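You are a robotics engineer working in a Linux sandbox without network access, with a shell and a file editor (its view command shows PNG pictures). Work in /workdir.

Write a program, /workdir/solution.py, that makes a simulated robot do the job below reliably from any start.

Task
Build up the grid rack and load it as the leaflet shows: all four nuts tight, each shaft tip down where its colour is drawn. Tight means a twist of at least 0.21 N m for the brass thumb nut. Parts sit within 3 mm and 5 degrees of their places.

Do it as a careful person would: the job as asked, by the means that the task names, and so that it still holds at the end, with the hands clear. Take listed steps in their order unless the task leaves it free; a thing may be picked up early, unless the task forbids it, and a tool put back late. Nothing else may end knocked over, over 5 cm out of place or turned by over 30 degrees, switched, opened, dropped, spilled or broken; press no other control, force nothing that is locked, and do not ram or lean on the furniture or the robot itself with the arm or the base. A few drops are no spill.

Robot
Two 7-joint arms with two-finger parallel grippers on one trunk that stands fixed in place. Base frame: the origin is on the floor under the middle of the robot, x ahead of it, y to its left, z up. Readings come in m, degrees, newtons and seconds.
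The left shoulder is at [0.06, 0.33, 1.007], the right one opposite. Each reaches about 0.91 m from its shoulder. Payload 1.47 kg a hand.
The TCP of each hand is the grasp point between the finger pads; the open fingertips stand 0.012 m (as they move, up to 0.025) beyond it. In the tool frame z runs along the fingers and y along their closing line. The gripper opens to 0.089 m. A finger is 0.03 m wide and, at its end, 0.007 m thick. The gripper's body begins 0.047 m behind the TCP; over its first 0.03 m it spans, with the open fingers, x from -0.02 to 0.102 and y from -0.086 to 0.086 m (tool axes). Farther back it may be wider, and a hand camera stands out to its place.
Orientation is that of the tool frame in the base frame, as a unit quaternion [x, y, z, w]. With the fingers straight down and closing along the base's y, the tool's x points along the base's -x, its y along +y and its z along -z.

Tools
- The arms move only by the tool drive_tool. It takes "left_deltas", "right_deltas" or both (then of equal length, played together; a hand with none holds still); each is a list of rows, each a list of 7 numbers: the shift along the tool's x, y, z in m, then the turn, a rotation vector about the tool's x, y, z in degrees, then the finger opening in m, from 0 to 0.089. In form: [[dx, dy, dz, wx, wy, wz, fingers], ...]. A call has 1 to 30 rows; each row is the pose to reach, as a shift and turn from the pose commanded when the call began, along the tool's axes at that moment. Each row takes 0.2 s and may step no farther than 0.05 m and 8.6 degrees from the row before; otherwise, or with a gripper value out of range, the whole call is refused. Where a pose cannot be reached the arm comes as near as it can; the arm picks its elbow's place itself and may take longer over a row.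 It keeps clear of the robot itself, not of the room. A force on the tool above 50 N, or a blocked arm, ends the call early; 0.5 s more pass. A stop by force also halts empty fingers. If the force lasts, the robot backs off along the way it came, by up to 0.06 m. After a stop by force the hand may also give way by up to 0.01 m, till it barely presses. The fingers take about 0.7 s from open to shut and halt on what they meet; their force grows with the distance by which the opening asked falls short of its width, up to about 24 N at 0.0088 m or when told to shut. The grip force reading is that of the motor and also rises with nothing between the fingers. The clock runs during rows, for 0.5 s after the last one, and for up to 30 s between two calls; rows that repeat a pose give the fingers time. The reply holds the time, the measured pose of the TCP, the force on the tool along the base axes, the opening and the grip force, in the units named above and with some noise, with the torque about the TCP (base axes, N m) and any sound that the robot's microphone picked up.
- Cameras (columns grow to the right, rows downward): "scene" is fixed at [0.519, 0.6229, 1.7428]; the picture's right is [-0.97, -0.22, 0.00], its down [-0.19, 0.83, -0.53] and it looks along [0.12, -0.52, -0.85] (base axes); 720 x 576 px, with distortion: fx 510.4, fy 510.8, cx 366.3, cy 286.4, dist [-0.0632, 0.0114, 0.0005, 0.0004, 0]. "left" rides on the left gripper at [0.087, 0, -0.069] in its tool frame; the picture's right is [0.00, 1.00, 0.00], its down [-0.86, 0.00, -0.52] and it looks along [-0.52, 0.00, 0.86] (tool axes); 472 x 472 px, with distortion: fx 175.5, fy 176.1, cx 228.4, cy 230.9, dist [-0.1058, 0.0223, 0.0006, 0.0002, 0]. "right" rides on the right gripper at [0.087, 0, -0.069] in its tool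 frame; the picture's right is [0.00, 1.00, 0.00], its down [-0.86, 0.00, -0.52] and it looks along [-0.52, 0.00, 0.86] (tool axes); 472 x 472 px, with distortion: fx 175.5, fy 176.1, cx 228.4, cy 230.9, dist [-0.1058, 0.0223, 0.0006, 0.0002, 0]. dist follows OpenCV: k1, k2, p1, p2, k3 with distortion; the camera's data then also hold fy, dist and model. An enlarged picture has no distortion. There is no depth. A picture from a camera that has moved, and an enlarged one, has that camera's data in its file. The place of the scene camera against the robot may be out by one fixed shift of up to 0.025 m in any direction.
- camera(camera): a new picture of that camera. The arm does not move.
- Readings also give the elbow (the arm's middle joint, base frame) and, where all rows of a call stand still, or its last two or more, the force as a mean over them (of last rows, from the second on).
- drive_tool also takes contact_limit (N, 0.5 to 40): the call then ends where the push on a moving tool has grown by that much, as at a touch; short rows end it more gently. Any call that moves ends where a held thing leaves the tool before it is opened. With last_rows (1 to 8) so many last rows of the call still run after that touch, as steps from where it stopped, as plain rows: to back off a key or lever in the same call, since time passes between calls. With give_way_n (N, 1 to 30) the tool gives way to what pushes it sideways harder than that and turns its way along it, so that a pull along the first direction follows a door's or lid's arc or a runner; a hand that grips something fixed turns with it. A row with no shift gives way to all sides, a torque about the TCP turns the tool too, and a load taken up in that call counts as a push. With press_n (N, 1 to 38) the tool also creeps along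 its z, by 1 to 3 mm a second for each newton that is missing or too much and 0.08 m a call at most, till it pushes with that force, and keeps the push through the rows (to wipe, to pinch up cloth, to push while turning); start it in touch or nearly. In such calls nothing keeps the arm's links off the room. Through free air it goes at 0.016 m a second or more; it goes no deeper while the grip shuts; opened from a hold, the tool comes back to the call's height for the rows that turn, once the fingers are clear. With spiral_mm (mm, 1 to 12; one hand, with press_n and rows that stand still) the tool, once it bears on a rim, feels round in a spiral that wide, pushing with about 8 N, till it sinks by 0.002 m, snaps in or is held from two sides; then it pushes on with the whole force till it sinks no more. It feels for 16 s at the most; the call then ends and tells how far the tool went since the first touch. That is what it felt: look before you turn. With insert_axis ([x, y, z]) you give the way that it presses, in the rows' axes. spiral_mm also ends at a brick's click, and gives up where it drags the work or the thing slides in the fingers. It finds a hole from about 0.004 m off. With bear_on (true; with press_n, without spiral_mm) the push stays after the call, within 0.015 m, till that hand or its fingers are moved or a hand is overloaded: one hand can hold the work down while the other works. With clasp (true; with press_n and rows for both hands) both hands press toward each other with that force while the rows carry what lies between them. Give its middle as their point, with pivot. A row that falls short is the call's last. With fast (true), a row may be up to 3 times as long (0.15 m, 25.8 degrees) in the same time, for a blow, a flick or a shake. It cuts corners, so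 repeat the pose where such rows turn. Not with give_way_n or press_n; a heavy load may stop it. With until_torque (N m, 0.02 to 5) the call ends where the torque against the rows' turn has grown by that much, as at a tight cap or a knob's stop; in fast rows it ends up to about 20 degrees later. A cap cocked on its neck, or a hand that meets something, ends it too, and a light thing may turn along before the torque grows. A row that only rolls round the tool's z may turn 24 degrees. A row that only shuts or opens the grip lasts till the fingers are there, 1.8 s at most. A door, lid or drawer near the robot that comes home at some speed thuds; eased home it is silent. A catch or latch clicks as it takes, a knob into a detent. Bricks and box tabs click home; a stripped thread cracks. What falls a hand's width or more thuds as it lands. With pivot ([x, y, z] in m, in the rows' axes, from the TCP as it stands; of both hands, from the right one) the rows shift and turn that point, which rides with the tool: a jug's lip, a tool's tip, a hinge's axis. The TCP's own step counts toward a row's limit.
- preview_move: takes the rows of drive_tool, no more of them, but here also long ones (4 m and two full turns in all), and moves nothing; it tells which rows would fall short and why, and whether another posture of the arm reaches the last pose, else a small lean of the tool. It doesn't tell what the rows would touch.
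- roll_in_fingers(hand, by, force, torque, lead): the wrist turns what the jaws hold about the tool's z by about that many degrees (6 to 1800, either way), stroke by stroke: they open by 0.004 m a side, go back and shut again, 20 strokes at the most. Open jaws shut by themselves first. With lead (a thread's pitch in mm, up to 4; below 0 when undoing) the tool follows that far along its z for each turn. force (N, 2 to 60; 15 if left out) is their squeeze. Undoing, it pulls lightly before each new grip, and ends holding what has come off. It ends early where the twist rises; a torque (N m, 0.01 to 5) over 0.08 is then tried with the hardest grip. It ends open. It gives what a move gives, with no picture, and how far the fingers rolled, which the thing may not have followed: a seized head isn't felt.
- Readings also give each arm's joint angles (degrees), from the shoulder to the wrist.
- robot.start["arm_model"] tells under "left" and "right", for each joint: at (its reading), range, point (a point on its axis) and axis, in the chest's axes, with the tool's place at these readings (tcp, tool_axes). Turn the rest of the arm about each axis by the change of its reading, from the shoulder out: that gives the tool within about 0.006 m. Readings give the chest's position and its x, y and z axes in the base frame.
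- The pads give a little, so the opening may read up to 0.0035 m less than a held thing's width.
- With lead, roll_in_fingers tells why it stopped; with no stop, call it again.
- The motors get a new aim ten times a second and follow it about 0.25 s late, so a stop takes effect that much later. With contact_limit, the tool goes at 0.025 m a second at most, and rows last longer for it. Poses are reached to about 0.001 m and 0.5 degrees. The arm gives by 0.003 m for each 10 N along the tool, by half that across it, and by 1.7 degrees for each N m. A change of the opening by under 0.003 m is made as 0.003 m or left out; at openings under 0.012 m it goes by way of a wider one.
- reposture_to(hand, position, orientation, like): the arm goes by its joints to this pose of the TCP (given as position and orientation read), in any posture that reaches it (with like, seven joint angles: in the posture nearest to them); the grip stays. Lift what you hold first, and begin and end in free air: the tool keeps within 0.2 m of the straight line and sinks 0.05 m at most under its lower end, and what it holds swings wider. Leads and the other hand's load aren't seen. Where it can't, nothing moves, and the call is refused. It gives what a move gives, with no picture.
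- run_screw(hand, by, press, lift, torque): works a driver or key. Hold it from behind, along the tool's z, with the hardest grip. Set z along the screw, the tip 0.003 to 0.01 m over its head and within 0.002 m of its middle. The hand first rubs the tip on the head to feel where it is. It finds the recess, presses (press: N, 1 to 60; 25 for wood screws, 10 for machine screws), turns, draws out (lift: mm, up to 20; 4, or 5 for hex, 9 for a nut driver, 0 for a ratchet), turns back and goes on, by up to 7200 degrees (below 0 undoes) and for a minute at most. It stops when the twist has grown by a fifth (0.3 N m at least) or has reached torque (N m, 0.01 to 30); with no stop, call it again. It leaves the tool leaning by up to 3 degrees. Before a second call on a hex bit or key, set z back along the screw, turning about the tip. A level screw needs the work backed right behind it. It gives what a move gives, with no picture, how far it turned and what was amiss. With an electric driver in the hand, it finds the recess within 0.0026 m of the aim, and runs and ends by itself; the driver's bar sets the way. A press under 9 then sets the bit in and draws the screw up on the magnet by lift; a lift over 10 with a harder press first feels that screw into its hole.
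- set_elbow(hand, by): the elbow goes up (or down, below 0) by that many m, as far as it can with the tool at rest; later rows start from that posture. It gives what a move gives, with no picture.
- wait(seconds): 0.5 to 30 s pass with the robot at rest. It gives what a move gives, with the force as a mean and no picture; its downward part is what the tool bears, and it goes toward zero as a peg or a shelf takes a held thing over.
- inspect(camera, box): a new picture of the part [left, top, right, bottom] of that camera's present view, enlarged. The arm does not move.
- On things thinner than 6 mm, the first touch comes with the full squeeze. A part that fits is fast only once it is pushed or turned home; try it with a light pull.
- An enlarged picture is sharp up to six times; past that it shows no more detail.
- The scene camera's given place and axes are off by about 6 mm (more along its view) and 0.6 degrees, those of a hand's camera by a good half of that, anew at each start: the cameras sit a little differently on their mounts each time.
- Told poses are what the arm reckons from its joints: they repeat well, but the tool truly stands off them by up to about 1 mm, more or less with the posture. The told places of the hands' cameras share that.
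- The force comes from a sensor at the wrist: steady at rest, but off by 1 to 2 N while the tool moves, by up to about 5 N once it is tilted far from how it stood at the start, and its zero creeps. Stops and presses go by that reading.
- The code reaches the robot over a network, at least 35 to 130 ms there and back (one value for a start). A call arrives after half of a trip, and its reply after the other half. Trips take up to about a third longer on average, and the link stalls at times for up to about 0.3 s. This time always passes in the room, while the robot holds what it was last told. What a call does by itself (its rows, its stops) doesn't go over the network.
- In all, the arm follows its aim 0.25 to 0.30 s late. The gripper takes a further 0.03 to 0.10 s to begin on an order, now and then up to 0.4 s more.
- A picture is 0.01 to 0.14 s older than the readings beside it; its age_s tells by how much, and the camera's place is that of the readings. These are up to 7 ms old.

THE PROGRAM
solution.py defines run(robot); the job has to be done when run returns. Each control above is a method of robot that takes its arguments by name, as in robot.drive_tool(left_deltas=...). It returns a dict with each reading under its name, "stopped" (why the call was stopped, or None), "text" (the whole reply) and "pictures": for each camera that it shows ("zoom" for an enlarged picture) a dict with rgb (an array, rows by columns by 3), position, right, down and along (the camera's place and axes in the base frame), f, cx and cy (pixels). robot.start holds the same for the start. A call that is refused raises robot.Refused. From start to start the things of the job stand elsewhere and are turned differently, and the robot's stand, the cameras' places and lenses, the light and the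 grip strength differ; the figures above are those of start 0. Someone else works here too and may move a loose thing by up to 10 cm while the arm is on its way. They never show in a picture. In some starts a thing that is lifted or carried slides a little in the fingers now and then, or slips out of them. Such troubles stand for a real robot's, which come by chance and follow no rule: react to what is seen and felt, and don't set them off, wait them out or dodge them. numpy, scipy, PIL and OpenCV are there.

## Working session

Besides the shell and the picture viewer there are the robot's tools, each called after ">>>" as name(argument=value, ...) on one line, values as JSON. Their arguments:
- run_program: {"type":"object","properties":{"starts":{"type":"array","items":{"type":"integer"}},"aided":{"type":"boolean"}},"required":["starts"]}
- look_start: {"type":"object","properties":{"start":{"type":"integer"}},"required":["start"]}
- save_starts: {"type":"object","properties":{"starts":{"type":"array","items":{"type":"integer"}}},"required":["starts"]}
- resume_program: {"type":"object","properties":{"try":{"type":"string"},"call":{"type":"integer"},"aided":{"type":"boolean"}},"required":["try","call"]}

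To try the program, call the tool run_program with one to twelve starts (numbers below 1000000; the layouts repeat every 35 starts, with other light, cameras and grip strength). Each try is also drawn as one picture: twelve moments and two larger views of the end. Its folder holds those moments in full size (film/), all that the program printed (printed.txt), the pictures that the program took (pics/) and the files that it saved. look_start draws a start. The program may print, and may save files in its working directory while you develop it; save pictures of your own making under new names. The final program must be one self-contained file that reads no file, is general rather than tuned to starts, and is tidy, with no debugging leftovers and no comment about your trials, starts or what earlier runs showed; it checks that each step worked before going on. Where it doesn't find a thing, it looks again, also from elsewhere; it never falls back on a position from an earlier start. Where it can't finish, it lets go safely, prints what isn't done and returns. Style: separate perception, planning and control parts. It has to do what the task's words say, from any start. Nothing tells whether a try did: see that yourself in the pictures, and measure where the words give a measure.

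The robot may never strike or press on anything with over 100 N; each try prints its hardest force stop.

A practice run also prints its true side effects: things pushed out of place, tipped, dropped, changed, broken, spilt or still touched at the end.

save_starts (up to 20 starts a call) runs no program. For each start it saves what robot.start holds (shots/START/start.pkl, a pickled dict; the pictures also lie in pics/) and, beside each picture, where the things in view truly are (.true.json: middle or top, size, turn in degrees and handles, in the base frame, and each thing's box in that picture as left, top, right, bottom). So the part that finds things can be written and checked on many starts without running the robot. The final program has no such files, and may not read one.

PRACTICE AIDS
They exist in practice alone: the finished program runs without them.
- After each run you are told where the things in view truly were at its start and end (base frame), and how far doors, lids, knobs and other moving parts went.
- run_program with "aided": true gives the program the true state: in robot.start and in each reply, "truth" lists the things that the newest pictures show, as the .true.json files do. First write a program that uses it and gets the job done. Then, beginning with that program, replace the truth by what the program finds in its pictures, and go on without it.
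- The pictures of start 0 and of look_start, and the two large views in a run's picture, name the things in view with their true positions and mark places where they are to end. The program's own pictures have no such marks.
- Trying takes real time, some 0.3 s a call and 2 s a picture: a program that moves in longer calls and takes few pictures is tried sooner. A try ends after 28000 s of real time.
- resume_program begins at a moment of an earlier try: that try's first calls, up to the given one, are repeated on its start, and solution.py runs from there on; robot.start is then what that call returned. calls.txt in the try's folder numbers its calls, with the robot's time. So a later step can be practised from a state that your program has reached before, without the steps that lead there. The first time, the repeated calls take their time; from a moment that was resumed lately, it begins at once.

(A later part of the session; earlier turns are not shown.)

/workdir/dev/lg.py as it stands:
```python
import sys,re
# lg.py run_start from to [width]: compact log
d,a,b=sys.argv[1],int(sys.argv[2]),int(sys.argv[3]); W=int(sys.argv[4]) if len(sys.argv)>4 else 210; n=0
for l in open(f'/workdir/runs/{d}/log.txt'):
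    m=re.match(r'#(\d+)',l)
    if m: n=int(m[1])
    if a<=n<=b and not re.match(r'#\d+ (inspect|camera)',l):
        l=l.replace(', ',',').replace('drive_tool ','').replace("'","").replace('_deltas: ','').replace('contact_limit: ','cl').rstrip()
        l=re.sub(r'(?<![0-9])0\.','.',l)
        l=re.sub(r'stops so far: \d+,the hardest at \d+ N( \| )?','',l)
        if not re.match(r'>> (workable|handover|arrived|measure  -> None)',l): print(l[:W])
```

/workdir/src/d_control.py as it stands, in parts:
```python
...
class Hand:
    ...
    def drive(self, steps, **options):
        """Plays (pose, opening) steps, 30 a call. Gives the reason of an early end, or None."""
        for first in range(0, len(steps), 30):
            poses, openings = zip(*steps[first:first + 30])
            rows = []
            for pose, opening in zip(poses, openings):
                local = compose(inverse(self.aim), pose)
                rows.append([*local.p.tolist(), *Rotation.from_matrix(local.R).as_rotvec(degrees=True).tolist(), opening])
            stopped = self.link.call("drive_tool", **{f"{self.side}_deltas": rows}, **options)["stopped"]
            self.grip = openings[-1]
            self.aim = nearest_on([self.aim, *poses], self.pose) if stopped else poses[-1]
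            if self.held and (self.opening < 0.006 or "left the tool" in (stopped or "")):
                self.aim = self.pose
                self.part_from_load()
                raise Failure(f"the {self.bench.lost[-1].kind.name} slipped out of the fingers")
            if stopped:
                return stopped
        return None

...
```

>>> run_program(starts=[0,1,3,4,5,8,12,15,18,19], aided=true)

```text
start 0: the program ran to its end; ended at 1659 s after 676 calls; force stops 0; side effects: none; picture: runs/027_start0/film.png
truly, at the start (base frame, m): grid plate middle [0.73, 0.41, 0.763], turned -90.0 degrees; tall spacer middle [0.582, 0.487, 0.799], turned -90.0 degrees; tall spacer middle [0.582, 0.422, 0.799], turned -90.0 degrees; tall spacer middle [0.582, 0.357, 0.799], turned -90.0 degrees; tall spacer middle [0.582, 0.292, 0.799], turned -90.0 degrees; red banded shaft middle [0.66, -0.14, 0.78], turned 0.0 degrees; blue banded shaft middle [0.66, -0.198, 0.78], turned 0.0 degrees; blue banded shaft middle [0.66, -0.256, 0.78], turned 0.0 degrees; red banded shaft middle [0.66, -0.314, 0.78], turned 0.0 degrees; blue banded shaft middle [0.66, -0.372, 0.78], turned 0.0 degrees; red banded shaft middle [0.66, -0.43, 0.78], turned 0.0 degrees; brass thumb nut middle [0.561, 0.2, 0.747], turned 134.0 degrees; brass thumb nut middle [0.583, 0.147, 0.747], turned 173.0 degrees; brass thumb nut middle [0.55, -0.004, 0.747], turned -95.0 degrees; brass thumb nut middle [0.819, -0.169, 0.747], turned 11.0 degrees
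truly, at the end (base frame, m): grid plate middle [0.72, 0.08, 0.888], turned -90.0 degrees; tall spacer middle [0.646, 0.199, 0.834], turned -125.0 degrees; tall spacer middle [0.647, -0.039, 0.834], turned -133.0 degrees; tall spacer middle [0.795, 0.199, 0.834], turned -110.0 degrees; tall spacer middle [0.794, -0.039, 0.834], turned -116.0 degrees; red banded shaft middle [0.814, -0.01, 0.906], turned 77.0 degrees; blue banded shaft middle [0.66, -0.198, 0.78], turned 0.0 degrees; blue banded shaft middle [0.66, -0.256, 0.78], turned 0.0 degrees; red banded shaft middle [0.66, -0.314, 0.78], turned 0.0 degrees; blue banded shaft middle [0.66, -0.372, 0.78], turned 0.0 degrees; red banded shaft middle [0.66, -0.43, 0.78], turned 0.0 degrees; brass thumb nut middle [0.794, 0.199, 0.897], turned 111.0 degrees; brass thumb nut middle [0.646, 0.199, 0.897], turned 160.0 degrees; brass thumb nut middle [0.646, -0.039, 0.897], turned -114.0 degrees; brass thumb nut middle [0.794, -0.039, 0.897], turned 10.0 degrees
!218 spacer did not go in
!232 a part had slid too far in fingers
!658 red shaft slipped out of fingers
!674 there is no room to take red shaft
!675 there is no room to take red shaft
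!675 there is no room to take red shaft
!675 there is no room to take red shaft
!675 there is no room to take red shaft
!675 there is no room to take red shaft
!675 there is no room to take red shaft
Stopped, as there is no room to take the red shaft. Not done: load sha
end 9

start 1: the program ran to its end; ended at 1941 s after 814 calls; force stops 0; side effects: none; picture: runs/027_start1/film.png
truly, at the start (base frame, m): grid plate middle [0.78, 0.31, 0.763], turned -90.0 degrees; tall spacer middle [0.632, 0.387, 0.799], turned -90.0 degrees; tall spacer middle [0.632, 0.322, 0.799], turned -90.0 degrees; tall spacer middle [0.632, 0.257, 0.799], turned -90.0 degrees; tall spacer middle [0.632, 0.192, 0.799], turned -90.0 degrees; red banded shaft middle [0.71, -0.24, 0.78], turned 0.0 degrees; blue banded shaft middle [0.71, -0.298, 0.78], turned 0.0 degrees; blue banded shaft middle [0.71, -0.356, 0.78], turned 0.0 degrees; red banded shaft middle [0.71, -0.414, 0.78], turned 0.0 degrees; blue banded shaft middle [0.71, -0.472, 0.78], turned 0.0 degrees; red banded shaft middle [0.71, -0.53, 0.78], turned 0.0 degrees; brass thumb nut middle [0.59, 0.196, 0.747], turned -74.0 degrees; brass thumb nut middle [0.603, -0.047, 0.747], turned -122.0 degrees; brass thumb nut middle [0.613, -0.162, 0.747], turned -21.0 degrees; brass thumb nut middle [0.888, -0.226, 0.747], turned -29.0 degrees
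truly, at the end (base frame, m): grid plate middle [0.769, -0.019, 0.888], turned -90.0 degrees; tall spacer middle [0.696, 0.098, 0.834], turned -119.0 degrees; tall spacer middle [0.696, -0.139, 0.834], turned -136.0 degrees; tall spacer middle [0.844, 0.099, 0.834], turned -106.0 degrees; tall spacer middle [0.845, -0.139, 0.834], turned -117.0 degrees; red banded shaft middle [0.811, -0.096, 0.848], turned 98.0 degrees; blue banded shaft middle [0.809, -0.018, 0.848], turned 102.0 degrees; blue banded shaft middle [0.81, 0.062, 0.848], turned 147.0 degrees; red banded shaft middle [0.728, -0.097, 0.848], turned 134.0 degrees; blue banded shaft middle [0.728, -0.018, 0.848], turned 139.0 degrees; red banded shaft middle [0.729, 0.061, 0.848], turned 105.0 degrees; brass thumb nut middle [0.844, 0.099, 0.897], turned -105.0 degrees; brass thumb nut middle [0.696, -0.139, 0.897], turned -158.0 degrees; brass thumb nut middle [0.844, -0.139, 0.897], turned -52.0 degrees; brass thumb nut middle [0.696, 0.099, 0.897], turned -35.0 degrees
!163 nut slipped out of fingers
!791 a red shaft is no longer seen in i
!794 a red shaft is no longer seen in i
!797 a red shaft is no longer seen in i
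!800 a red shaft is no longer seen in i
!803 a red shaft is no longer seen in i
!806 a red shaft is no longer seen in i
!809 a red shaft is no longer seen in i
!812 a red shaft is no longer seen in i
Stopped, as a red shaft is no longer seen in its place. Not done: chec
end 15

start 3: the program ran to its end; ended at 2020 s after 831 calls; force stops 0; side effects: none; picture: runs/027_start3/film.png
truly, at the start (base frame, m): grid plate middle [0.73, 0.41, 0.763], turned -90.0 degrees; tall spacer middle [0.582, 0.487, 0.799], turned -90.0 degrees; tall spacer middle [0.582, 0.422, 0.799], turned -90.0 degrees; tall spacer middle [0.582, 0.357, 0.799], turned -90.0 degrees; tall spacer middle [0.582, 0.292, 0.799], turned -90.0 degrees; red banded shaft middle [0.66, -0.14, 0.78], turned 0.0 degrees; blue banded shaft middle [0.66, -0.198, 0.78], turned 0.0 degrees; blue banded shaft middle [0.66, -0.256, 0.78], turned 0.0 degrees; red banded shaft middle [0.66, -0.314, 0.78], turned 0.0 degrees; blue banded shaft middle [0.66, -0.372, 0.78], turned 0.0 degrees; red banded shaft middle [0.66, -0.43, 0.78], turned 0.0 degrees; brass thumb nut middle [0.576, 0.177, 0.747], turned 24.0 degrees; brass thumb nut middle [0.563, -0.005, 0.747], turned 173.0 degrees; brass thumb nut middle [0.593, 0.052, 0.747], turned 130.0 degrees; brass thumb nut middle [0.573, -0.085, 0.747], turned -106.0 degrees
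truly, at the end (base frame, m): grid plate middle [0.72, 0.079, 0.888], turned -90.0 degrees; tall spacer middle [0.646, 0.2, 0.834], turned -123.0 degrees; tall spacer middle [0.647, -0.039, 0.834], turned -132.0 degrees; tall spacer middle [0.794, -0.04, 0.834], turned -120.0 degrees; red banded shaft middle [0.761, 0.001, 0.848], turned 102.0 degrees; blue banded shaft middle [0.762, 0.079, 0.848], turned 107.0 degrees; blue banded shaft middle [0.763, 0.159, 0.848], turned 153.0 degrees; red banded shaft middle [0.68, 0.001, 0.848], turned 139.0 degrees; blue banded shaft middle [0.677, 0.081, 0.848], turned 145.0 degrees; red banded shaft middle [0.68, 0.161, 0.848], turned 112.0 degrees; brass thumb nut middle [0.794, 0.199, 0.897], turned -4.0 degrees; brass thumb nut middle [0.646, -0.039, 0.897], turned 152.0 degrees; brass thumb nut middle [0.646, 0.199, 0.897], turned 107.0 degrees; brass thumb nut middle [0.794, -0.039, 0.897], turned -97.0 degrees
!147 grid plate slipped out of fingers
!622 blue shaft slipped out of fingers
end 15

start 4: the program ran to its end; ended at 2235 s after 913 calls; force stops 0; side effects: none; picture: runs/027_start4/film.png
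truly, at the start (base frame, m): grid plate middle [0.73, 0.41, 0.763], turned -90.0 degrees; tall spacer middle [0.582, 0.487, 0.799], turned -90.0 degrees; tall spacer middle [0.582, 0.422, 0.799], turned -90.0 degrees; tall spacer middle [0.582, 0.357, 0.799], turned -90.0 degrees; tall spacer middle [0.582, 0.292, 0.799], turned -90.0 degrees; red banded shaft middle [0.66, -0.14, 0.78], turned 0.0 degrees; blue banded shaft middle [0.66, -0.198, 0.78], turned 0.0 degrees; blue banded shaft middle [0.66, -0.256, 0.78], turned 0.0 degrees; red banded shaft middle [0.66, -0.314, 0.78], turned 0.0 degrees; blue banded shaft middle [0.66, -0.372, 0.78], turned 0.0 degrees; red banded shaft middle [0.66, -0.43, 0.78], turned 0.0 degrees; brass thumb nut middle [0.604, -0.081, 0.747], turned 122.0 degrees; brass thumb nut middle [0.554, 0.119, 0.747], turned -82.0 degrees; brass thumb nut middle [0.83, 0.102, 0.748], turned 55.0 degrees; brass thumb nut middle [0.578, -0.024, 0.747], turned -152.0 degrees
truly, at the end (base frame, m): grid plate middle [0.719, 0.081, 0.888], turned -90.0 degrees; tall spacer middle [0.646, 0.198, 0.834], turned -123.0 degrees; tall spacer middle [0.647, -0.039, 0.834], turned -132.0 degrees; tall spacer middle [0.794, 0.198, 0.834], turned -100.0 degrees; tall spacer middle [0.794, -0.04, 0.834], turned -116.0 degrees; red banded shaft middle [0.764, 0.001, 0.848], turned 101.0 degrees; blue banded shaft middle [0.761, 0.082, 0.848], turned 107.0 degrees; blue banded shaft middle [0.76, 0.161, 0.848], turned 153.0 degrees; red banded shaft middle [0.676, 0.003, 0.848], turned 138.0 degrees; blue banded shaft middle [0.678, 0.082, 0.848], turned 145.0 degrees; red banded shaft middle [0.677, 0.162, 0.848], turned 113.0 degrees; brass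 thumb nut middle [0.794, -0.039, 0.897], turned 114.0 degrees; brass thumb nut middle [0.646, 0.199, 0.897], turned -99.0 degrees; brass thumb nut middle [0.794, 0.199, 0.897], turned -30.0 degrees; brass thumb nut middle [0.646, -0.039, 0.897], turned -176.0 degrees
!64 nut was not where it had been
!90 nut was not where it had been
end 15

start 5: the program ran to its end; ended at 2117 s after 904 calls; force stops 0; side effects: none; picture: runs/027_start5/film.png
truly, at the start (base frame, m): grid plate middle [0.73, 0.36, 0.763], turned -90.0 degrees; tall spacer middle [0.582, 0.437, 0.799], turned -90.0 degrees; tall spacer middle [0.582, 0.372, 0.799], turned -90.0 degrees; tall spacer middle [0.582, 0.307, 0.799], turned -90.0 degrees; tall spacer middle [0.582, 0.242, 0.799], turned -90.0 degrees; red banded shaft middle [0.66, -0.19, 0.78], turned 0.0 degrees; blue banded shaft middle [0.66, -0.248, 0.78], turned 0.0 degrees; blue banded shaft middle [0.66, -0.306, 0.78], turned 0.0 degrees; red banded shaft middle [0.66, -0.364, 0.78], turned 0.0 degrees; blue banded shaft middle [0.66, -0.422, 0.78], turned 0.0 degrees; red banded shaft middle [0.66, -0.48, 0.78], turned 0.0 degrees; brass thumb nut middle [0.57, 0.123, 0.747], turned -30.0 degrees; brass thumb nut middle [0.647, 0.235, 0.747], turned -141.0 degrees; brass thumb nut middle [0.581, 0.021, 0.747], turned -88.0 degrees; brass thumb nut middle [0.594, -0.04, 0.747], turned 60.0 degrees
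truly, at the end (base frame, m): grid plate middle [0.72, 0.031, 0.888], turned -90.0 degrees; tall spacer middle [0.647, 0.149, 0.834], turned -117.0 degrees; tall spacer middle [0.646, -0.089, 0.834], turned -126.0 degrees; tall spacer middle [0.794, 0.149, 0.834], turned -151.0 degrees; tall spacer middle [0.795, -0.089, 0.834], turned -120.0 degrees; red banded shaft middle [0.76, -0.046, 0.848], turned 97.0 degrees; blue banded shaft middle [0.762, 0.033, 0.848], turned 105.0 degrees; blue banded shaft middle [0.762, 0.113, 0.848], turned -99.0 degrees; red banded shaft middle [0.678, -0.047, 0.848], turned 135.0 degrees; blue banded shaft middle [0.678, 0.032, 0.848], turned 146.0 degrees; red banded shaft middle [0.678, 0.113, 0.848], turned 107.0 degrees; brass thumb nut middle [0.794, 0.149, 0.897], turned -64.0 degrees; brass thumb nut middle [0.646, 0.149, 0.897], turned -146.0 degrees; brass thumb nut middle [0.646, -0.089, 0.897], turned -113.0 degrees; brass thumb nut middle [0.794, -0.089, 0.897], turned 18.0 degrees
!70 spacer slipped out of fingers
!643 blue shaft slipped out of fingers
end 15

start 8: the program ran to its end; ended at 2161 s after 869 calls; force stops 0; side effects: none; picture: runs/027_start8/film.png
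truly, at the start (base frame, m): grid plate middle [0.73, 0.31, 0.763], turned -90.0 degrees; tall spacer middle [0.582, 0.387, 0.799], turned -90.0 degrees; tall spacer middle [0.582, 0.322, 0.799], turned -90.0 degrees; tall spacer middle [0.582, 0.257, 0.799], turned -90.0 degrees; tall spacer middle [0.582, 0.192, 0.799], turned -90.0 degrees; red banded shaft middle [0.66, -0.24, 0.78], turned 0.0 degrees; blue banded shaft middle [0.66, -0.298, 0.78], turned 0.0 degrees; blue banded shaft middle [0.66, -0.356, 0.78], turned 0.0 degrees; red banded shaft middle [0.66, -0.414, 0.78], turned 0.0 degrees; blue banded shaft middle [0.66, -0.472, 0.78], turned 0.0 degrees; red banded shaft middle [0.66, -0.53, 0.78], turned 0.0 degrees; brass thumb nut middle [0.588, -0.117, 0.747], turned 168.0 degrees; brass thumb nut middle [0.561, -0.172, 0.747], turned -60.0 degrees; brass thumb nut middle [0.546, 0.109, 0.747], turned -12.0 degrees; brass thumb nut middle [0.796, -0.249, 0.747], turned -23.0 degrees
truly, at the end (base frame, m): grid plate middle [0.72, -0.02, 0.888], turned -90.0 degrees; tall spacer middle [0.646, 0.099, 0.834], turned -124.0 degrees; tall spacer middle [0.646, -0.14, 0.834], turned -129.0 degrees; tall spacer middle [0.794, 0.099, 0.834], turned -107.0 degrees; tall spacer middle [0.795, -0.139, 0.834], turned -123.0 degrees; red banded shaft middle [0.762, -0.098, 0.848], turned 98.0 degrees; blue banded shaft middle [0.763, -0.02, 0.848], turned 100.0 degrees; blue banded shaft middle [0.762, 0.062, 0.848], turned 145.0 degrees; red banded shaft middle [0.679, -0.098, 0.848], turned 132.0 degrees; blue banded shaft middle [0.679, -0.019, 0.848], turned 137.0 degrees; red banded shaft middle [0.678, 0.06, 0.848], turned 103.0 degrees;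 brass thumb nut middle [0.646, 0.099, 0.897], turned 161.0 degrees; brass thumb nut middle [0.646, -0.139, 0.897], turned -72.0 degrees; brass thumb nut middle [0.794, 0.099, 0.897], turned -51.0 degrees; brass thumb nut middle [0.794, -0.139, 0.897], turned -76.0 degrees
!137 a part had slid too far in fingers
!537 red shaft did not go in
end 15

start 12: the program ran to its end; ended at 2709 s after 1018 calls; force stops 0; side effects: none; picture: runs/027_start12/film.png
truly, at the start (base frame, m): grid plate middle [0.73, 0.41, 0.763], turned -90.0 degrees; tall spacer middle [0.582, 0.487, 0.799], turned -90.0 degrees; tall spacer middle [0.582, 0.422, 0.799], turned -90.0 degrees; tall spacer middle [0.582, 0.357, 0.799], turned -90.0 degrees; tall spacer middle [0.582, 0.292, 0.799], turned -90.0 degrees; red banded shaft middle [0.66, -0.14, 0.78], turned 0.0 degrees; blue banded shaft middle [0.66, -0.198, 0.78], turned 0.0 degrees; blue banded shaft middle [0.66, -0.256, 0.78], turned 0.0 degrees; red banded shaft middle [0.66, -0.314, 0.78], turned 0.0 degrees; blue banded shaft middle [0.66, -0.372, 0.78], turned 0.0 degrees; red banded shaft middle [0.66, -0.43, 0.78], turned 0.0 degrees; brass thumb nut middle [0.867, 0.199, 0.747], turned -29.0 degrees; brass thumb nut middle [0.572, 0.096, 0.747], turned -152.0 degrees; brass thumb nut middle [0.546, 0.235, 0.747], turned 61.0 degrees; brass thumb nut middle [0.569, -0.066, 0.747], turned -120.0 degrees
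truly, at the end (base frame, m): grid plate middle [0.721, 0.081, 0.888], turned -90.0 degrees; tall spacer middle [0.646, 0.199, 0.834], turned -85.0 degrees; tall spacer middle [0.647, -0.039, 0.834], turned -133.0 degrees; tall spacer middle [0.795, 0.199, 0.834], turned -100.0 degrees; tall spacer middle [0.795, -0.039, 0.834], turned -117.0 degrees; red banded shaft middle [0.762, 0.003, 0.848], turned 102.0 degrees; blue banded shaft middle [0.762, 0.081, 0.848], turned 108.0 degrees; blue banded shaft middle [0.762, 0.16, 0.848], turned 158.0 degrees; red banded shaft middle [0.681, 0.003, 0.848], turned 142.0 degrees; blue banded shaft middle [0.677, 0.082, 0.848], turned -104.0 degrees; red banded shaft middle [0.723, -0.2, 0.773], turned 94.0 degrees; brass thumb nut middle [0.646, 0.199, 0.897], turned -25.0 degrees; brass thumb nut middle [0.646, -0.039, 0.897], turned 177.0 degrees; brass thumb nut middle [0.794, 0.199, 0.897], turned 18.0 degrees; brass thumb nut middle [0.794, -0.039, 0.897], turned -131.0 degrees
!65 nut was not where it had been
!143 spacer slipped out of fingers
!181 spacer slipped out of fingers
!218 spacer slipped out of fingers
!251 spacer had to be moved first
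!269 spacer keeps sliding in fingers
!278 spacer keeps sliding in fingers
!632 nut had to be moved first
!939 blue shaft slipped out of fingers
!1007 red shaft slipped out of fingers
!1016 there is no room to take red shaft
!1017 there is no room to take red shaft
!1017 there is no room to take red shaft
!1017 there is no room to take red shaft
!1017 there is no room to take red shaft
!1017 there is no room to take red shaft
!1017 there is no room to take red shaft
Stopped, as there is no room to take the red shaft. Not done: load sha
end 14

start 15: the program ran to its end; ended at 2086 s after 814 calls; force stops 0; side effects: none; picture: runs/027_start15/film.png
truly, at the start (base frame, m): grid plate middle [0.73, 0.46, 0.763], turned -90.0 degrees; tall spacer middle [0.582, 0.537, 0.799], turned -90.0 degrees; tall spacer middle [0.582, 0.472, 0.799], turned -90.0 degrees; tall spacer middle [0.582, 0.407, 0.799], turned -90.0 degrees; tall spacer middle [0.582, 0.342, 0.799], turned -90.0 degrees; red banded shaft middle [0.66, -0.09, 0.78], turned 0.0 degrees; blue banded shaft middle [0.66, -0.148, 0.78], turned 0.0 degrees; blue banded shaft middle [0.66, -0.206, 0.78], turned 0.0 degrees; red banded shaft middle [0.66, -0.264, 0.78], turned 0.0 degrees; blue banded shaft middle [0.66, -0.322, 0.78], turned 0.0 degrees; red banded shaft middle [0.66, -0.38, 0.78], turned 0.0 degrees; brass thumb nut middle [0.522, 0.314, 0.747], turned 45.0 degrees; brass thumb nut middle [0.576, 0.089, 0.747], turned 106.0 degrees; brass thumb nut middle [0.579, 0.19, 0.747], turned -140.0 degrees; brass thumb nut middle [0.542, -0.031, 0.747], turned -140.0 degrees
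truly, at the end (base frame, m): grid plate middle [0.721, 0.129, 0.888], turned -90.0 degrees; tall spacer middle [0.646, 0.249, 0.834], turned -118.0 degrees; tall spacer middle [0.646, 0.011, 0.834], turned -138.0 degrees; tall spacer middle [0.794, 0.011, 0.834], turned -113.0 degrees; red banded shaft middle [0.762, 0.049, 0.848], turned 104.0 degrees; blue banded shaft middle [0.763, 0.129, 0.848], turned 110.0 degrees; blue banded shaft middle [0.761, 0.208, 0.848], turned 156.0 degrees; red banded shaft middle [0.679, 0.05, 0.848], turned 142.0 degrees; blue banded shaft middle [0.68, 0.13, 0.848], turned 135.0 degrees; red banded shaft middle [0.68, 0.208, 0.848], turned 116.0 degrees; brass thumb nut middle [0.794, 0.249, 0.897], turned 13.0 degrees; brass thumb nut middle [0.646, 0.011, 0.897], turned 92.0 degrees; brass thumb nut middle [0.646, 0.249, 0.897], turned -147.0 degrees; brass thumb nut middle [0.794, 0.011, 0.897], turned -167.0 degrees
end 15

start 18: the program ran to its end; ended at 168 s after 63 calls; force stops 8, the hardest at 57 N; side effects: none; picture: runs/027_start18/film.png
truly, at the start (base frame, m): grid plate middle [0.73, 0.36, 0.763], turned -90.0 degrees; tall spacer middle [0.582, 0.437, 0.799], turned -90.0 degrees; tall spacer middle [0.582, 0.372, 0.799], turned -90.0 degrees; tall spacer middle [0.582, 0.307, 0.799], turned -90.0 degrees; tall spacer middle [0.582, 0.242, 0.799], turned -90.0 degrees; red banded shaft middle [0.66, -0.19, 0.78], turned 0.0 degrees; blue banded shaft middle [0.66, -0.248, 0.78], turned 0.0 degrees; blue banded shaft middle [0.66, -0.306, 0.78], turned 0.0 degrees; red banded shaft middle [0.66, -0.364, 0.78], turned 0.0 degrees; blue banded shaft middle [0.66, -0.422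, 0.78], turned 0.0 degrees; red banded shaft middle [0.66, -0.48, 0.78], turned 0.0 degrees; brass thumb nut middle [0.568, 0.128, 0.747], turned 133.0 degrees; brass thumb nut middle [0.572, 0.07, 0.747], turned 138.0 degrees; brass thumb nut middle [0.83, 0.13, 0.748], turned -48.0 degrees; brass thumb nut middle [0.796, -0.264, 0.747], turned -98.0 degrees
truly, at the end (base frame, m): grid plate middle [0.73, 0.36, 0.763], turned -90.0 degrees; tall spacer middle [0.582, 0.437, 0.799], turned -90.0 degrees; tall spacer middle [0.582, 0.372, 0.799], turned -90.0 degrees; tall spacer middle [0.582, 0.307, 0.799], turned -90.0 degrees; tall spacer middle [0.582, 0.242, 0.799], turned -90.0 degrees; red banded shaft middle [0.66, -0.19, 0.78], turned 0.0 degrees; blue banded shaft middle [0.66, -0.248, 0.78], turned 0.0 degrees; blue banded shaft middle [0.66, -0.306, 0.78], turned 0.0 degrees; red banded shaft middle [0.66, -0.364, 0.78], turned 0.0 degrees; blue banded shaft middle [0.66, -0.422, 0.78], turned 0.0 degrees; red banded shaft middle [0.66, -0.48, 0.78], turned 0.0 degrees; brass thumb nut middle [0.568, 0.128, 0.747], turned 133.0 degrees; brass thumb nut middle [0.572, 0.07, 0.747], turned 138.0 degrees; brass thumb nut middle [0.83, 0.13, 0.748], turned -48.0 degrees; brass thumb nut middle [0.796, -0.264, 0.747], turned -98.0 degrees
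!48 left hand did not get where it was
!50 left hand did not get where it was
!52 left hand did not get where it was
!54 left hand did not get where it was
!56 left hand did not get where it was
!58 left hand did not get where it was
!60 left hand did not get where it was
!62 left hand did not get where it was
Stopped, as the left hand did not get where it was sent (stopped in ro
end 0

start 19: the program ran to its end; ended at 2092 s after 838 calls; force stops 0; side effects: none; picture: runs/027_start19/film.png
truly, at the start (base frame, m): grid plate middle [0.73, 0.41, 0.763], turned -90.0 degrees; tall spacer middle [0.582, 0.487, 0.799], turned -90.0 degrees; tall spacer middle [0.582, 0.422, 0.799], turned -90.0 degrees; tall spacer middle [0.582, 0.357, 0.799], turned -90.0 degrees; tall spacer middle [0.582, 0.292, 0.799], turned -90.0 degrees; red banded shaft middle [0.66, -0.14, 0.78], turned 0.0 degrees; blue banded shaft middle [0.66, -0.198, 0.78], turned 0.0 degrees; blue banded shaft middle [0.66, -0.256, 0.78], turned 0.0 degrees; red banded shaft middle [0.66, -0.314, 0.78], turned 0.0 degrees; blue banded shaft middle [0.66, -0.372, 0.78], turned 0.0 degrees; red banded shaft middle [0.66, -0.43, 0.78], turned 0.0 degrees; brass thumb nut middle [0.863, 0.101, 0.747], turned -137.0 degrees; brass thumb nut middle [0.564, 0.087, 0.747], turned 162.0 degrees; brass thumb nut middle [0.598, 0.011, 0.747], turned -40.0 degrees; brass thumb nut middle [0.883, -0.116, 0.747], turned 48.0 degrees
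truly, at the end (base frame, m): grid plate middle [0.719, 0.079, 0.888], turned -90.0 degrees; tall spacer middle [0.646, 0.199, 0.834], turned -123.0 degrees; tall spacer middle [0.645, -0.039, 0.834], turned -133.0 degrees; tall spacer middle [0.794, -0.038, 0.834], turned -117.0 degrees; red banded shaft middle [0.76, 0.002, 0.848], turned 101.0 degrees; blue banded shaft middle [0.762, 0.08, 0.848], turned 108.0 degrees; blue banded shaft middle [0.761, 0.161, 0.848], turned 154.0 degrees; red banded shaft middle [0.678, 0.001, 0.848], turned 139.0 degrees; blue banded shaft middle [0.676, 0.081, 0.848], turned 143.0 degrees; red banded shaft middle [0.677, 0.161, 0.848], turned 111.0 degrees; brass thumb nut middle [0.794, 0.199, 0.897], turned 164.0 degrees; brass thumb nut middle [0.646, 0.199, 0.897], turned 155.0 degrees; brass thumb nut middle [0.646, -0.039, 0.897], turned -85.0 degrees; brass thumb nut middle [0.794, -0.039, 0.897], turned 32.0 degrees
!53 fingers missed nut
!66 fingers missed nut
!140 spacer does not sit in its place
end 15
```

```bash
cd /workdir
head -1 runs/027_start5/log.txt; awk '/^== insert_shaft/{c++} c==2' runs/027_start5/log.txt | head -40 | cut -c1-200 | sed 's/drive_tool//; s/stops so far.*//' | grep -v "^#[0-9]* inspect"
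```

```text
cwd /workdir/runs/027_start5
== insert_shaft [P([763.0, 32.5, 1069.1] z[0.714, -0.29, -0.638]) P([763.0, 32.5, 926.1] z[0.714, -0.29, -0.638])]
#604 t1514  {'left_deltas': 4} p[0.7628, 0.0332, 1.0689] q[42, 29, -23, 87, 26, 16, -18] F[-0.8, -0.4, -9.7] T[-0.01, -0.16, 0.06] w0.0429 g27.4 
#605 t1516  {'left_deltas': 4} p[0.763, 0.032, 1.0694] q[45, 30, -26, 86, 28, 18, -18] F[-0.8, -0.4, -9.4] T[0.0, -0.12, 0.05] w0.0429 g27.5 
#606 t1517  {'left_deltas': 4} p[0.7627, 0.0323, 1.0694] q[44, 30, -25, 86, 29, 17, -20] F[-0.8, -0.5, -9.6] T[0.01, -0.13, 0.05] w0.0429 g27.2 
#607 t1521  {'left_deltas': 18, 'contact_limit': 4.0} p[0.7628, 0.0328, 1.0343] q[42, 31, -22, 89, 31, 12, -22] F[-0.7, -0.6, -9.4] T[0.03, -0.11, 0.06] w0.0429 g28.1 
#608 t1523  {'left_deltas': 4} p[0.7636, 0.0329, 1.0349] q[42, 32, -22, 89, 31, 12, -22] F[-0.8, -0.5, -9.4] T[0.02, -0.12, 0.05] w0.0429 g27.5 
#609 t1524  {'left_deltas': 4} p[0.7625, 0.0327, 1.0355] q[43, 32, -23, 89, 30, 12, -21] F[-1.0, -0.9, -9.6] T[0.05, -0.16, 0.09] w0.0429 g27.7 
#610 t1526  {'left_deltas': 4} p[0.7633, 0.0322, 1.0347] q[42, 32, -22, 89, 30, 12, -22] F[-0.8, -0.6, -9.6] T[0.01, -0.14, 0.06] w0.0429 g27.5 
#611 t1531  {'left_deltas': 23, 'contact_limit': 5.0} p[0.7631, 0.0321, 0.9263] q[31, 39, -5, 92, 36, -2, -31] F[-1.0, -0.7, -5.2] T[-0.08, -0.02, 0.03] w0.0429 g27.7 
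#612 t1533  {'left_deltas': 1} p[0.7626, 0.0314, 0.9249] q[32, 39, -6, 92, 36, -2, -31] F[-1.0, -0.8, -0.5] T[0.04, -0.13, 0.09] w0.0557 g0.0 
#613 t1535  {'left_deltas': 7} p[0.7629, 0.0313, 0.9702] q[36, 35, -12, 92, 34, 3, -27] F[-0.7, -0.6, -0.5] T[0.03, -0.11, 0.06] w0.0557 g0.0 
== centre_shaft [blue shaft [762.6, 33.2, 938.1] P([10.7, 0.0, -9.0] z[0.766, 0.0, -0.643])]
   T ded shaft [0.762, 0.033, 0.848] yaw 104.0 tilt 0 [0.758, 0.938]
>> find_top [blue shaft [762.6, 33.2, 938.1]] -> [763.4,34.6,939.6] 0.1s
#615 t1537  {'left_deltas': 5} p[0.7625, 0.0341, 0.9536] q[34, 36, -10, 92, 35, 2, -28] F[-0.7, -0.4, -0.8] T[0.0, -0.14, 0.04] w0.0557 g0.1 
#616 t1538  {'left_deltas': 4} p[0.7641, 0.0349, 0.9546] q[34, 36, -9, 92, 35, 2, -29] F[-0.6, -0.5, -0.6] T[0.02, -0.12, 0.05] w0.0557 g0.1 
#617 t1539  {'left_deltas': 4} p[0.7628, 0.0352, 0.9539] q[34, 36, -10, 92, 35, 2, -28] F[-0.7, -0.6, -0.6] T[0.03, -0.11, 0.07] w0.0557 g0.1 
#618 t1541  {'left_deltas': 6, 'contact_limit': 5.0} p[0.7637, 0.0343, 0.9243] q[30, 39, -5, 92, 36, -2, -31] F[-0.7, -0.4, -0.5] T[0.01, -0.12, 0.03] w0.0557 g0.0 
#619 t1543  {'left_deltas': 1} p[0.7633, 0.0334, 0.9246] q[30, 39, -4, 92, 36, -2, -31] F[-1.4, -2.6, -0.7] T[-0.18, -0.09, 0.02] w0.0429 g27.9 
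#620 t1545  {'left_deltas': 9} p[0.7629, 0.0328, 0.9249] q[31, 39, -5, 92, 36, -2, -30] F[-0.6, -0.6, -0.4] T[-0.03, -0.11, 0.05] w0.0429 g28.3 
#621 t1546  {'left_deltas': 1} p[0.7629, 0.0328, 0.9241] q[31, 39, -5, 92, 36, -2, -30] F[-0.7, -0.4, -0.3] T[0.02, -0.09, 0.04] w0.0557 g0.1 
#622 t1548  {'left_deltas': 7} p[0.763, 0.0338, 0.9691] q[35, 35, -11, 92, 33, 4, -27] F[-0.7, -0.5, -0.5] T[0.02, -0.12, 0.05] w0.0557 g0.2 
   T ded shaft [0.762, 0.033, 0.848] yaw 105.0 tilt 0 [0.758, 0.938]
>> find_top [blue shaft [762.6, 33.2, 938.1]] -> [763.4,34.6,939.6] 0.1s
#624 t1550  {'left_deltas': 5} p[0.7636, 0.0349, 0.954] q[33, 36, -9, 92, 34, 2, -28] F[-0.8, -0.4, -0.4] T[0.01, -0.12, 0.06] w0.0557 g0.2 
#625 t1552  {'left_deltas': 6, 'contact_limit': 5.0} p[0.7637, 0.0348, 0.9246] q[31, 39, -6, 92, 35, -2, -29] F[-0.6, -0.3, -0.6] T[0.0, -0.12, 0.03] w0.0557 g0.0 
#626 t1553  {'left_deltas': 1} p[0.7632, 0.0333, 0.9252] q[30, 39, -5, 92, 35, -2, -30] F[-1.5, -2.4, 1.2] T[-0.27, -0.02, 0.0] w0.0429 g27.9 
#627 t1556  {'left_deltas': 9} p[0.7627, 0.0328, 0.9252] q[31, 39, -5, 93, 35, -2, -29] F[-0.4, -1.0, 1.7] T[-0.07, -0.03, 0.03] w0.0429 g27.6 
#628 t1558  {'left_deltas': 1} p[0.7626, 0.033, 0.9242] q[31, 39, -5, 93, 35, -2, -29] F[-0.8, -0.3, -0.8] T[0.0, -0.16, 0.04] w0.0557 g0.1 
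#629 t1560  {'left_deltas': 7} p[0.7641, 0.0346, 0.9698] q[35, 35, -12, 92, 32, 4, -26] F[-0.7, -0.5, -0.5] T[0.02, -0.11, 0.04] w0.0557 g0.1 
#630 t1563  {'right_deltas': 10} p[0.65, -0.2848, 1.1158] q[-66, 38, 61, 100, 68, 74, -119] F[-0.1, -0.2, 0.1] T[-0.02, -0.01, 0.0] w0.0605 g0.1 
#631 t1566 reposture_to {'hand': 'right'} p[0.3791, -0.4704, 1.1168] q[-28, -37, 2, 130, 3, 72, -6] F[-0.5, -0.3, -0.4] T[0.01, -0.07, 0.02] w0.0605 g0.0 
#632 t1568  {'right_deltas': 4} p[0.3809, -0.4695, 1.1168] q[-28, -37, 3, 129, 3, 73, -6] F[0.2, 0.2, -0.3] T[-0.04, 0.0, 0.0] w0.0605 g0.0 
   T ded shaft [0.762, 0.033, 0.848] yaw 105.0 tilt 0 [0.758, 0.938]
>> find_top [blue shaft [762.4, 31.5, 938.1]] -> [763.2,34.6,939.7] 0.1s
>> arrived  -> True 0.4s
== install [blue shaft [0.0413 0.0792 0.158] method]
```

```bash
cd /workdir; python3 dev/lg.py 027_start18 43 50 330; python3 dev/lg.py 027_start0 654 676 190 | grep -v "^>> find_top"; python3 dev/lg.py 027_start12 1003 1017 190
```

```text
>> find_nuts  -> [nut[795.9,-262.9,746.7] ax[.0,.0,1.0] nut[829.5,129.7,746.7] ax[.0,.0,1.0] nut[572.2,69.6,746.7] ax[.0,.0,1.0] nut[568.0,128.1,746.7] ax[.0,.0,1.0]] .2s
#44 t80 {left11} p[.5797,.3462,1.0448] q[-48,-14,43,123,14,42,-10] F[.2,.6,.1] T[-.09,.05,-.04] w.0888 g.1
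>> find_nuts  -> [nut[829.7,130.6,746.7] ax[.0,.0,1.0] nut[572.7,70.0,746.7] ax[.0,.0,1.0] nut[568.5,128.5,746.7] ax[.0,.0,1.0]] .2s
>> find_spacers  -> [space[582.7,241.9,798.2] ax[.0,.0,1.0] space[582.5,307.6,798.2] ax[.0,.0,1.0] space[583.1,372.0,798.2] ax[.0,.0,1.0] space[582.6,436.8,798.2] ax[.0,.0,1.0]] .6s
>> find_plate  -> P([730.7,360.1,763.9] z[.012,.002,1.0]) .3s
== free_nuts []
== rearrange [nut[829.7,130.6,746.7] ax[.0,.0,1.0]]
== drag [nut[829.7,130.6,746.7] ax[.0,.0,1.0]]
#46 t90 {left5} p[.5801,.3458,1.0789] q[-48,-14,42,119,14,48,-10] F[.3,.5,.1] T[-.08,.06,-.04] w.0888 g.2
#47 t92 reposture_to {hand: left} p[.7993,.1188,1.0791] q[-8,51,22,50,49,65,-58] F[-1.8,1.8,.9] T[.01,-.09,.2] w.0888 g.0
#48 t94 {left11} p[.799,.1196,.8697] q[-10,63,25,61,54,53,-79] F[-3.0,2.4,3.3] T[.06,-.13,.22] w.0848 g.1 stopped in row 8 (left hand): the force on the tool passed its limit at 50 N (the readings are from after the stop); the commanded pose is now the measured one
!! drag the left hand did not get where it was sent (stopped in row 8 (left hand): the force on the tool passed its limit at 50 N (the readings are from after the stop); the commanded pose is now the measured one)
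#49 t97 {left9} p[.799,.1194,.9293] q[-11,57,25,62,53,55,-74] F[-1.8,1.7,.8] T[.01,-.09,.19] w.0848 g.1 
== free_nuts []
== rearrange [nut[829.7,130.6,746.7] ax[.0,.0,1.0]]
== drag [nut[829.7,130.6,746.7] ax[.0,.0,1.0]]
#50 t105 {left7} p[.7986,.1206,.8679] q[-11,63,26,62,54,53,-79] F[-2.7,2.5,.9] T[.0,-.12,.22] w.0848 g.0 stopped in row 4 (left hand): the force on the tool passed its limit at 50 N (the readings are from after the stop); the commanded pose is now the measured one
!! drag the left hand did not get where it was sent (stopped in row 4 (left hand): the force on the tool passed its limit at 50 N (the readings are from after the stop); the commanded pose is now the measured one)
#654 t1604 {left4} p[.7637,.0009,1.0331] q[31,32,-7,86,10,12,-7] F[1.5,1.3,-8.2] T[.12,-.25,.12] w.0429 g23.3
#655 t1605 {left23,cl5.0} p[.7629,.0014,1.0249] q[31,33,-6,87,10,11,-8] F[1.2,2.1,-5.3] T[.15,-.16,.09] w.0429 g23.1 stopped in row 4 (left hand): CONTACT
#656 t1608 {left13} p[.7632,.0007,1.0318] q[31,32,-7,86,9,12,-7] F[1.0,2.5,-7.9] T[.26,-.03,.1] w.0429 g23.1
#657 t1610 {left16,cl5.0} p[.7632,.0004,1.0269] q[31,33,-7,87,9,11,-6] F[1.0,2.0,-6.0] T[.14,-.19,.1] w.0429 g23.1 stopped in row 4 (left hand): CONTACT
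#658 t1612 {left9} p[.7648,.0005,.9587] q[29,38,-3,90,10,1,-8] F[.7,.3,.7] T[-.02,-.01,.0] w.0 g19.8 stopped in row 8 (left hand): the held thing left the tool; the commanded pose is now the
!! insert_shaft the red shaft slipped out of the fingers
#659 t1615 {left9} p[.7646,.0002,1.0172] q[30,34,-6,87,9,9,-7] F[-.1,.6,.1] T[-.04,-.03,.0] w.0 g19.2
#660 t1618 {right10} p[.6909,-.2322,.9896] q[-51,51,52,95,63,64,-127] F[.1,1.2,.5] T[-.08,.1,-.04] w.0605 g.1
== install [red shaft [.0413 -.0792 .158] method]
#661 t1620 {right8} p[.6909,-.2329,1.117] q[-54,40,57,92,66,67,-115] F[.1,1.3,.3] T[-.04,.09,-.05] w.0605 g.0
#662 t1623 reposture_to {hand: right} p[.3793,-.4701,1.1169] q[-28,-37,2,129,3,72,-6] F[-.2,-.3,.7] T[.04,-.01,.02] w.0605 g.0
#663 t1625 {right4} p[.3807,-.4697,1.118] q[-28,-37,3,129,3,73,-6] F[.0,-.4,.5] T[.06,.02,.02] w.0605 g.1
#664 t1626 {left4} p[.761,.0003,.9869] q[30,35,-5,90,10,6,-7] F[.4,.2,.4] T[.02,.05,.02] w.0566 g.1
== seek [red shaft [764.7,-1.9,881.6]]
#666 t1631 {left21} p[.3809,.4707,1.1169] q[16,-43,-26,128,-22,77,16] F[-.4,-.3,.2] T[.06,-.08,.05] w.0566 g.1
#667 t1636 {right19} p[.6846,-.0402,1.0321] q[4,31,30,75,-18,59,10] F[-.1,-.4,.3] T[.05,.02,.03] w.0889 g.0
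#669 t1639 {right11} p[.7184,-.1769,.9784] q[-39,46,60,85,2,50,-72] F[-.1,.1,.2] T[-.03,.06,-.01] w.0889 g.1
#671 t1641 {right7} p[.7181,-.176,1.0806] q[-36,42,61,73,3,63,-66] F[-.1,.3,.2] T[-.04,.05,-.03] w.0889 g.0
#672 t1645 reposture_to {hand: right} p[.6004,.0747,1.0806] q[59,29,-14,71,-36,69,82] F[.3,-.5,1.0] T[.09,.14,.06] w.0889 g.1
#673 t1647 {right6} p[.601,.0744,.9784] q[59,32,-15,83,-40,58,92] F[.1,-.5,1.0] T[.09,.12,.07] w.0889 g.0
>> measure  -> red s[813.3,-8.4,905.5] ax[-.962,.261,.082] 3.0s
>> examine  -> red s[813.3,-8.4,905.5] ax[-.962,.261,.082] 3.9s
== rearrange [red s[813.3,-8.4,905.5] ax[-.962,.261,.082]]
!! rearrange there is no room to take the red shaft
#675 t1653 {right9} p[.601,.074,1.0385] q[59,30,-14,76,-37,65,86] F[.1,-.5,1.0] T[.08,.1,.07] w.0889 g.1
== install [red shaft [.0413 -.0792 .158] method]
== rearrange [red s[813.3,-8.4,905.5] ax[-.962,.261,.082]]
!! rearrange there is no room to take the red shaft
== install [red shaft [.0413 -.0792 .158] method]
== rearrange [red s[813.3,-8.4,905.5] ax[-.962,.261,.082]]
!! rearrange there is no room to take the red shaft
== install [red shaft [.0413 -.0792 .158] method]
== rearrange [red s[813.3,-8.4,905.5] ax[-.962,.261,.082]]
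!! rearrange there is no room to take the red shaft
== install [red shaft [.0413 -.0792 .158] method]
== rearrange [red s[813.3,-8.4,905.5] ax[-.962,.261,.082]]
!! rearrange there is no room to take the red shaft
== install [red shaft [.0413 -.0792 .158] method]
== rearrange [red s[813.3,-8.4,905.5] ax[-.962,.261,.082]]
!! rearrange there is no room to take the red shaft
== install [red shaft [.0413 -.0792 .158] method]
== rearrange [red s[813.3,-8.4,905.5] ax[-.962,.261,.082]]
!! rearrange there is no room to take the red shaft
#676 t1659 {right20} p[.3813,-.4703,1.1171] q[40,-54,-37,126,-37,86,31] F[.1,-.5,.5] T[.06,.03,.04] w.0889 g.2
#1003 t2673 {right4} p[.6776,-.4297,.8238] q[-14,39,6,86,-4,55,-6] F[.0,-1.1,.4] T[.18,-.02,.0] w.0475 g.0
#1004 t2675 {right10,cl4.0} p[.6772,-.4298,.7774] q[-13,43,5,87,-4,50,-6] F[.2,-1.2,.6] T[.18,.01,.0] w.0475 g.1
#1005 t2677 {right1} p[.6774,-.4305,.7779] q[-14,43,5,87,-5,50,-6] F[-.3,-3.3,.9] T[.2,-.01,.28] w.0317 g27.9
#1006 t2679 {right7} p[.6777,-.4294,.8076] q[-13,40,5,86,-4,54,-6] F[-.2,-1.2,-8.4] T[.18,.03,.0] w.0317 g28.3
== pass_shaft [P([10.7,.0,-9.0] z[.766,.0,-.643])]
== present [Hand function]
#1007 t2682 {right28} p[.7005,-.2698,.8853] q[-47,38,52,110,34,22,-70] F[-.1,-.8,.1] T[.07,-.01,.06] w.0 g22.0 stopped in row 14 (right hand): the held thing left the tool; the commanded pos
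!! present the red shaft slipped out of the fingers
#1008 t2685 {right10} p[.7008,-.2695,.9452] q[-48,31,53,108,34,28,-64] F[-.1,-1.2,.2] T[.09,.0,.06] w.0 g21.7
== install [red shaft [-.0413 .0792 .158] method]
== seek [red shaft [688.4,-275.1,876.4]]
#1009 t2687 {right9} p[.5998,-.2833,1.0346] q[-37,-3,41,115,3,47,-2] F[.3,-1.3,.7] T[.18,.06,.07] w.0887 g.0
#1011 t2690 {right11} p[.5837,-.4234,.9798] q[-43,7,19,116,48,59,-106] F[.1,-1.1,.3] T[.09,.02,.06] w.0887 g.2
#1013 t2693 {right7} p[.5839,-.4222,1.081] q[-43,2,17,106,45,71,-96] F[.0,-1.2,.2] T[.09,.01,.06] w.0887 g.0
#1014 t2697 reposture_to {hand: right} p[.5605,-.1463,1.0811] q[27,2,9,106,-46,71,96] F[-.1,-1.2,.4] T[.18,.05,.15] w.0887 g.0
#1015 t2699 {right6} p[.5601,-.1484,.9793] q[26,6,9,116,-51,61,108] F[-.3,-1.3,.5] T[.21,.03,.18] w.0887 g.1
>> measure  -> red s[723.8,-200.6,775.0] ax[.997,.062,-.037] 2.3s
>> examine  -> red s[723.8,-200.6,775.0] ax[.997,.062,-.037] 3.0s
== rearrange [red s[723.8,-200.6,775.0] ax[.997,.062,-.037]]
!! rearrange there is no room to take the red shaft
#1017 t2704 {right9} p[.5597,-.1483,1.0392] q[27,3,9,111,-48,67,101] F[.0,-1.3,.7] T[.21,.07,.15] w.0887 g.0
== install [red shaft [-.0413 .0792 .158] method]
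== rearrange [red s[723.8,-200.6,775.0] ax[.997,.062,-.037]]
!! rearrange there is no room to take the red shaft
== install [red shaft [-.0413 .0792 .158] method]
== rearrange [red s[723.8,-200.6,775.0] ax[.997,.062,-.037]]
!! rearrange there is no room to take the red shaft
== install [red shaft [-.0413 .0792 .158] method]
== rearrange [red s[723.8,-200.6,775.0] ax[.997,.062,-.037]]
!! rearrange there is no room to take the red shaft
== install [red shaft [-.0413 .0792 .158] method]
== rearrange [red s[723.8,-200.6,775.0] ax[.997,.062,-.037]]
!! rearrange there is no room to take the red shaft
== install [red shaft [-.0413 .0792 .158] method]
== rearrange [red s[723.8,-200.6,775.0] ax[.997,.062,-.037]]
!! rearrange there is no room to take the red shaft
== install [red shaft [-.0413 .0792 .158] method]
== rearrange [red s[723.8,-200.6,775.0] ax[.997,.062,-.037]]
!! rearrange there is no room to take the red shaft
```

```bash
cd /workdir; grep -h "inspect" runs/027_start0/log.txt | tail -3; grep -h "inspect" runs/027_start12/log.txt | tail -3; ls runs/027_start18/film | tail -4
```

```text
#668 inspect {'camera': 'right', 'box': [135, 89, 318, 273]}
#670 inspect {'camera': 'right', 'box': [136, 91, 318, 273]}
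#674 inspect {'camera': 'right', 'box': [136, 91, 318, 273]}
#1010 inspect {'camera': 'right', 'box': [135, 93, 316, 274]}
#1012 inspect {'camera': 'right', 'box': [135, 93, 316, 274]}
#1016 inspect {'camera': 'right', 'box': [134, 93, 316, 275]}
08_105s.png
09_134s.png
10_152s.png
11_168s.png
```

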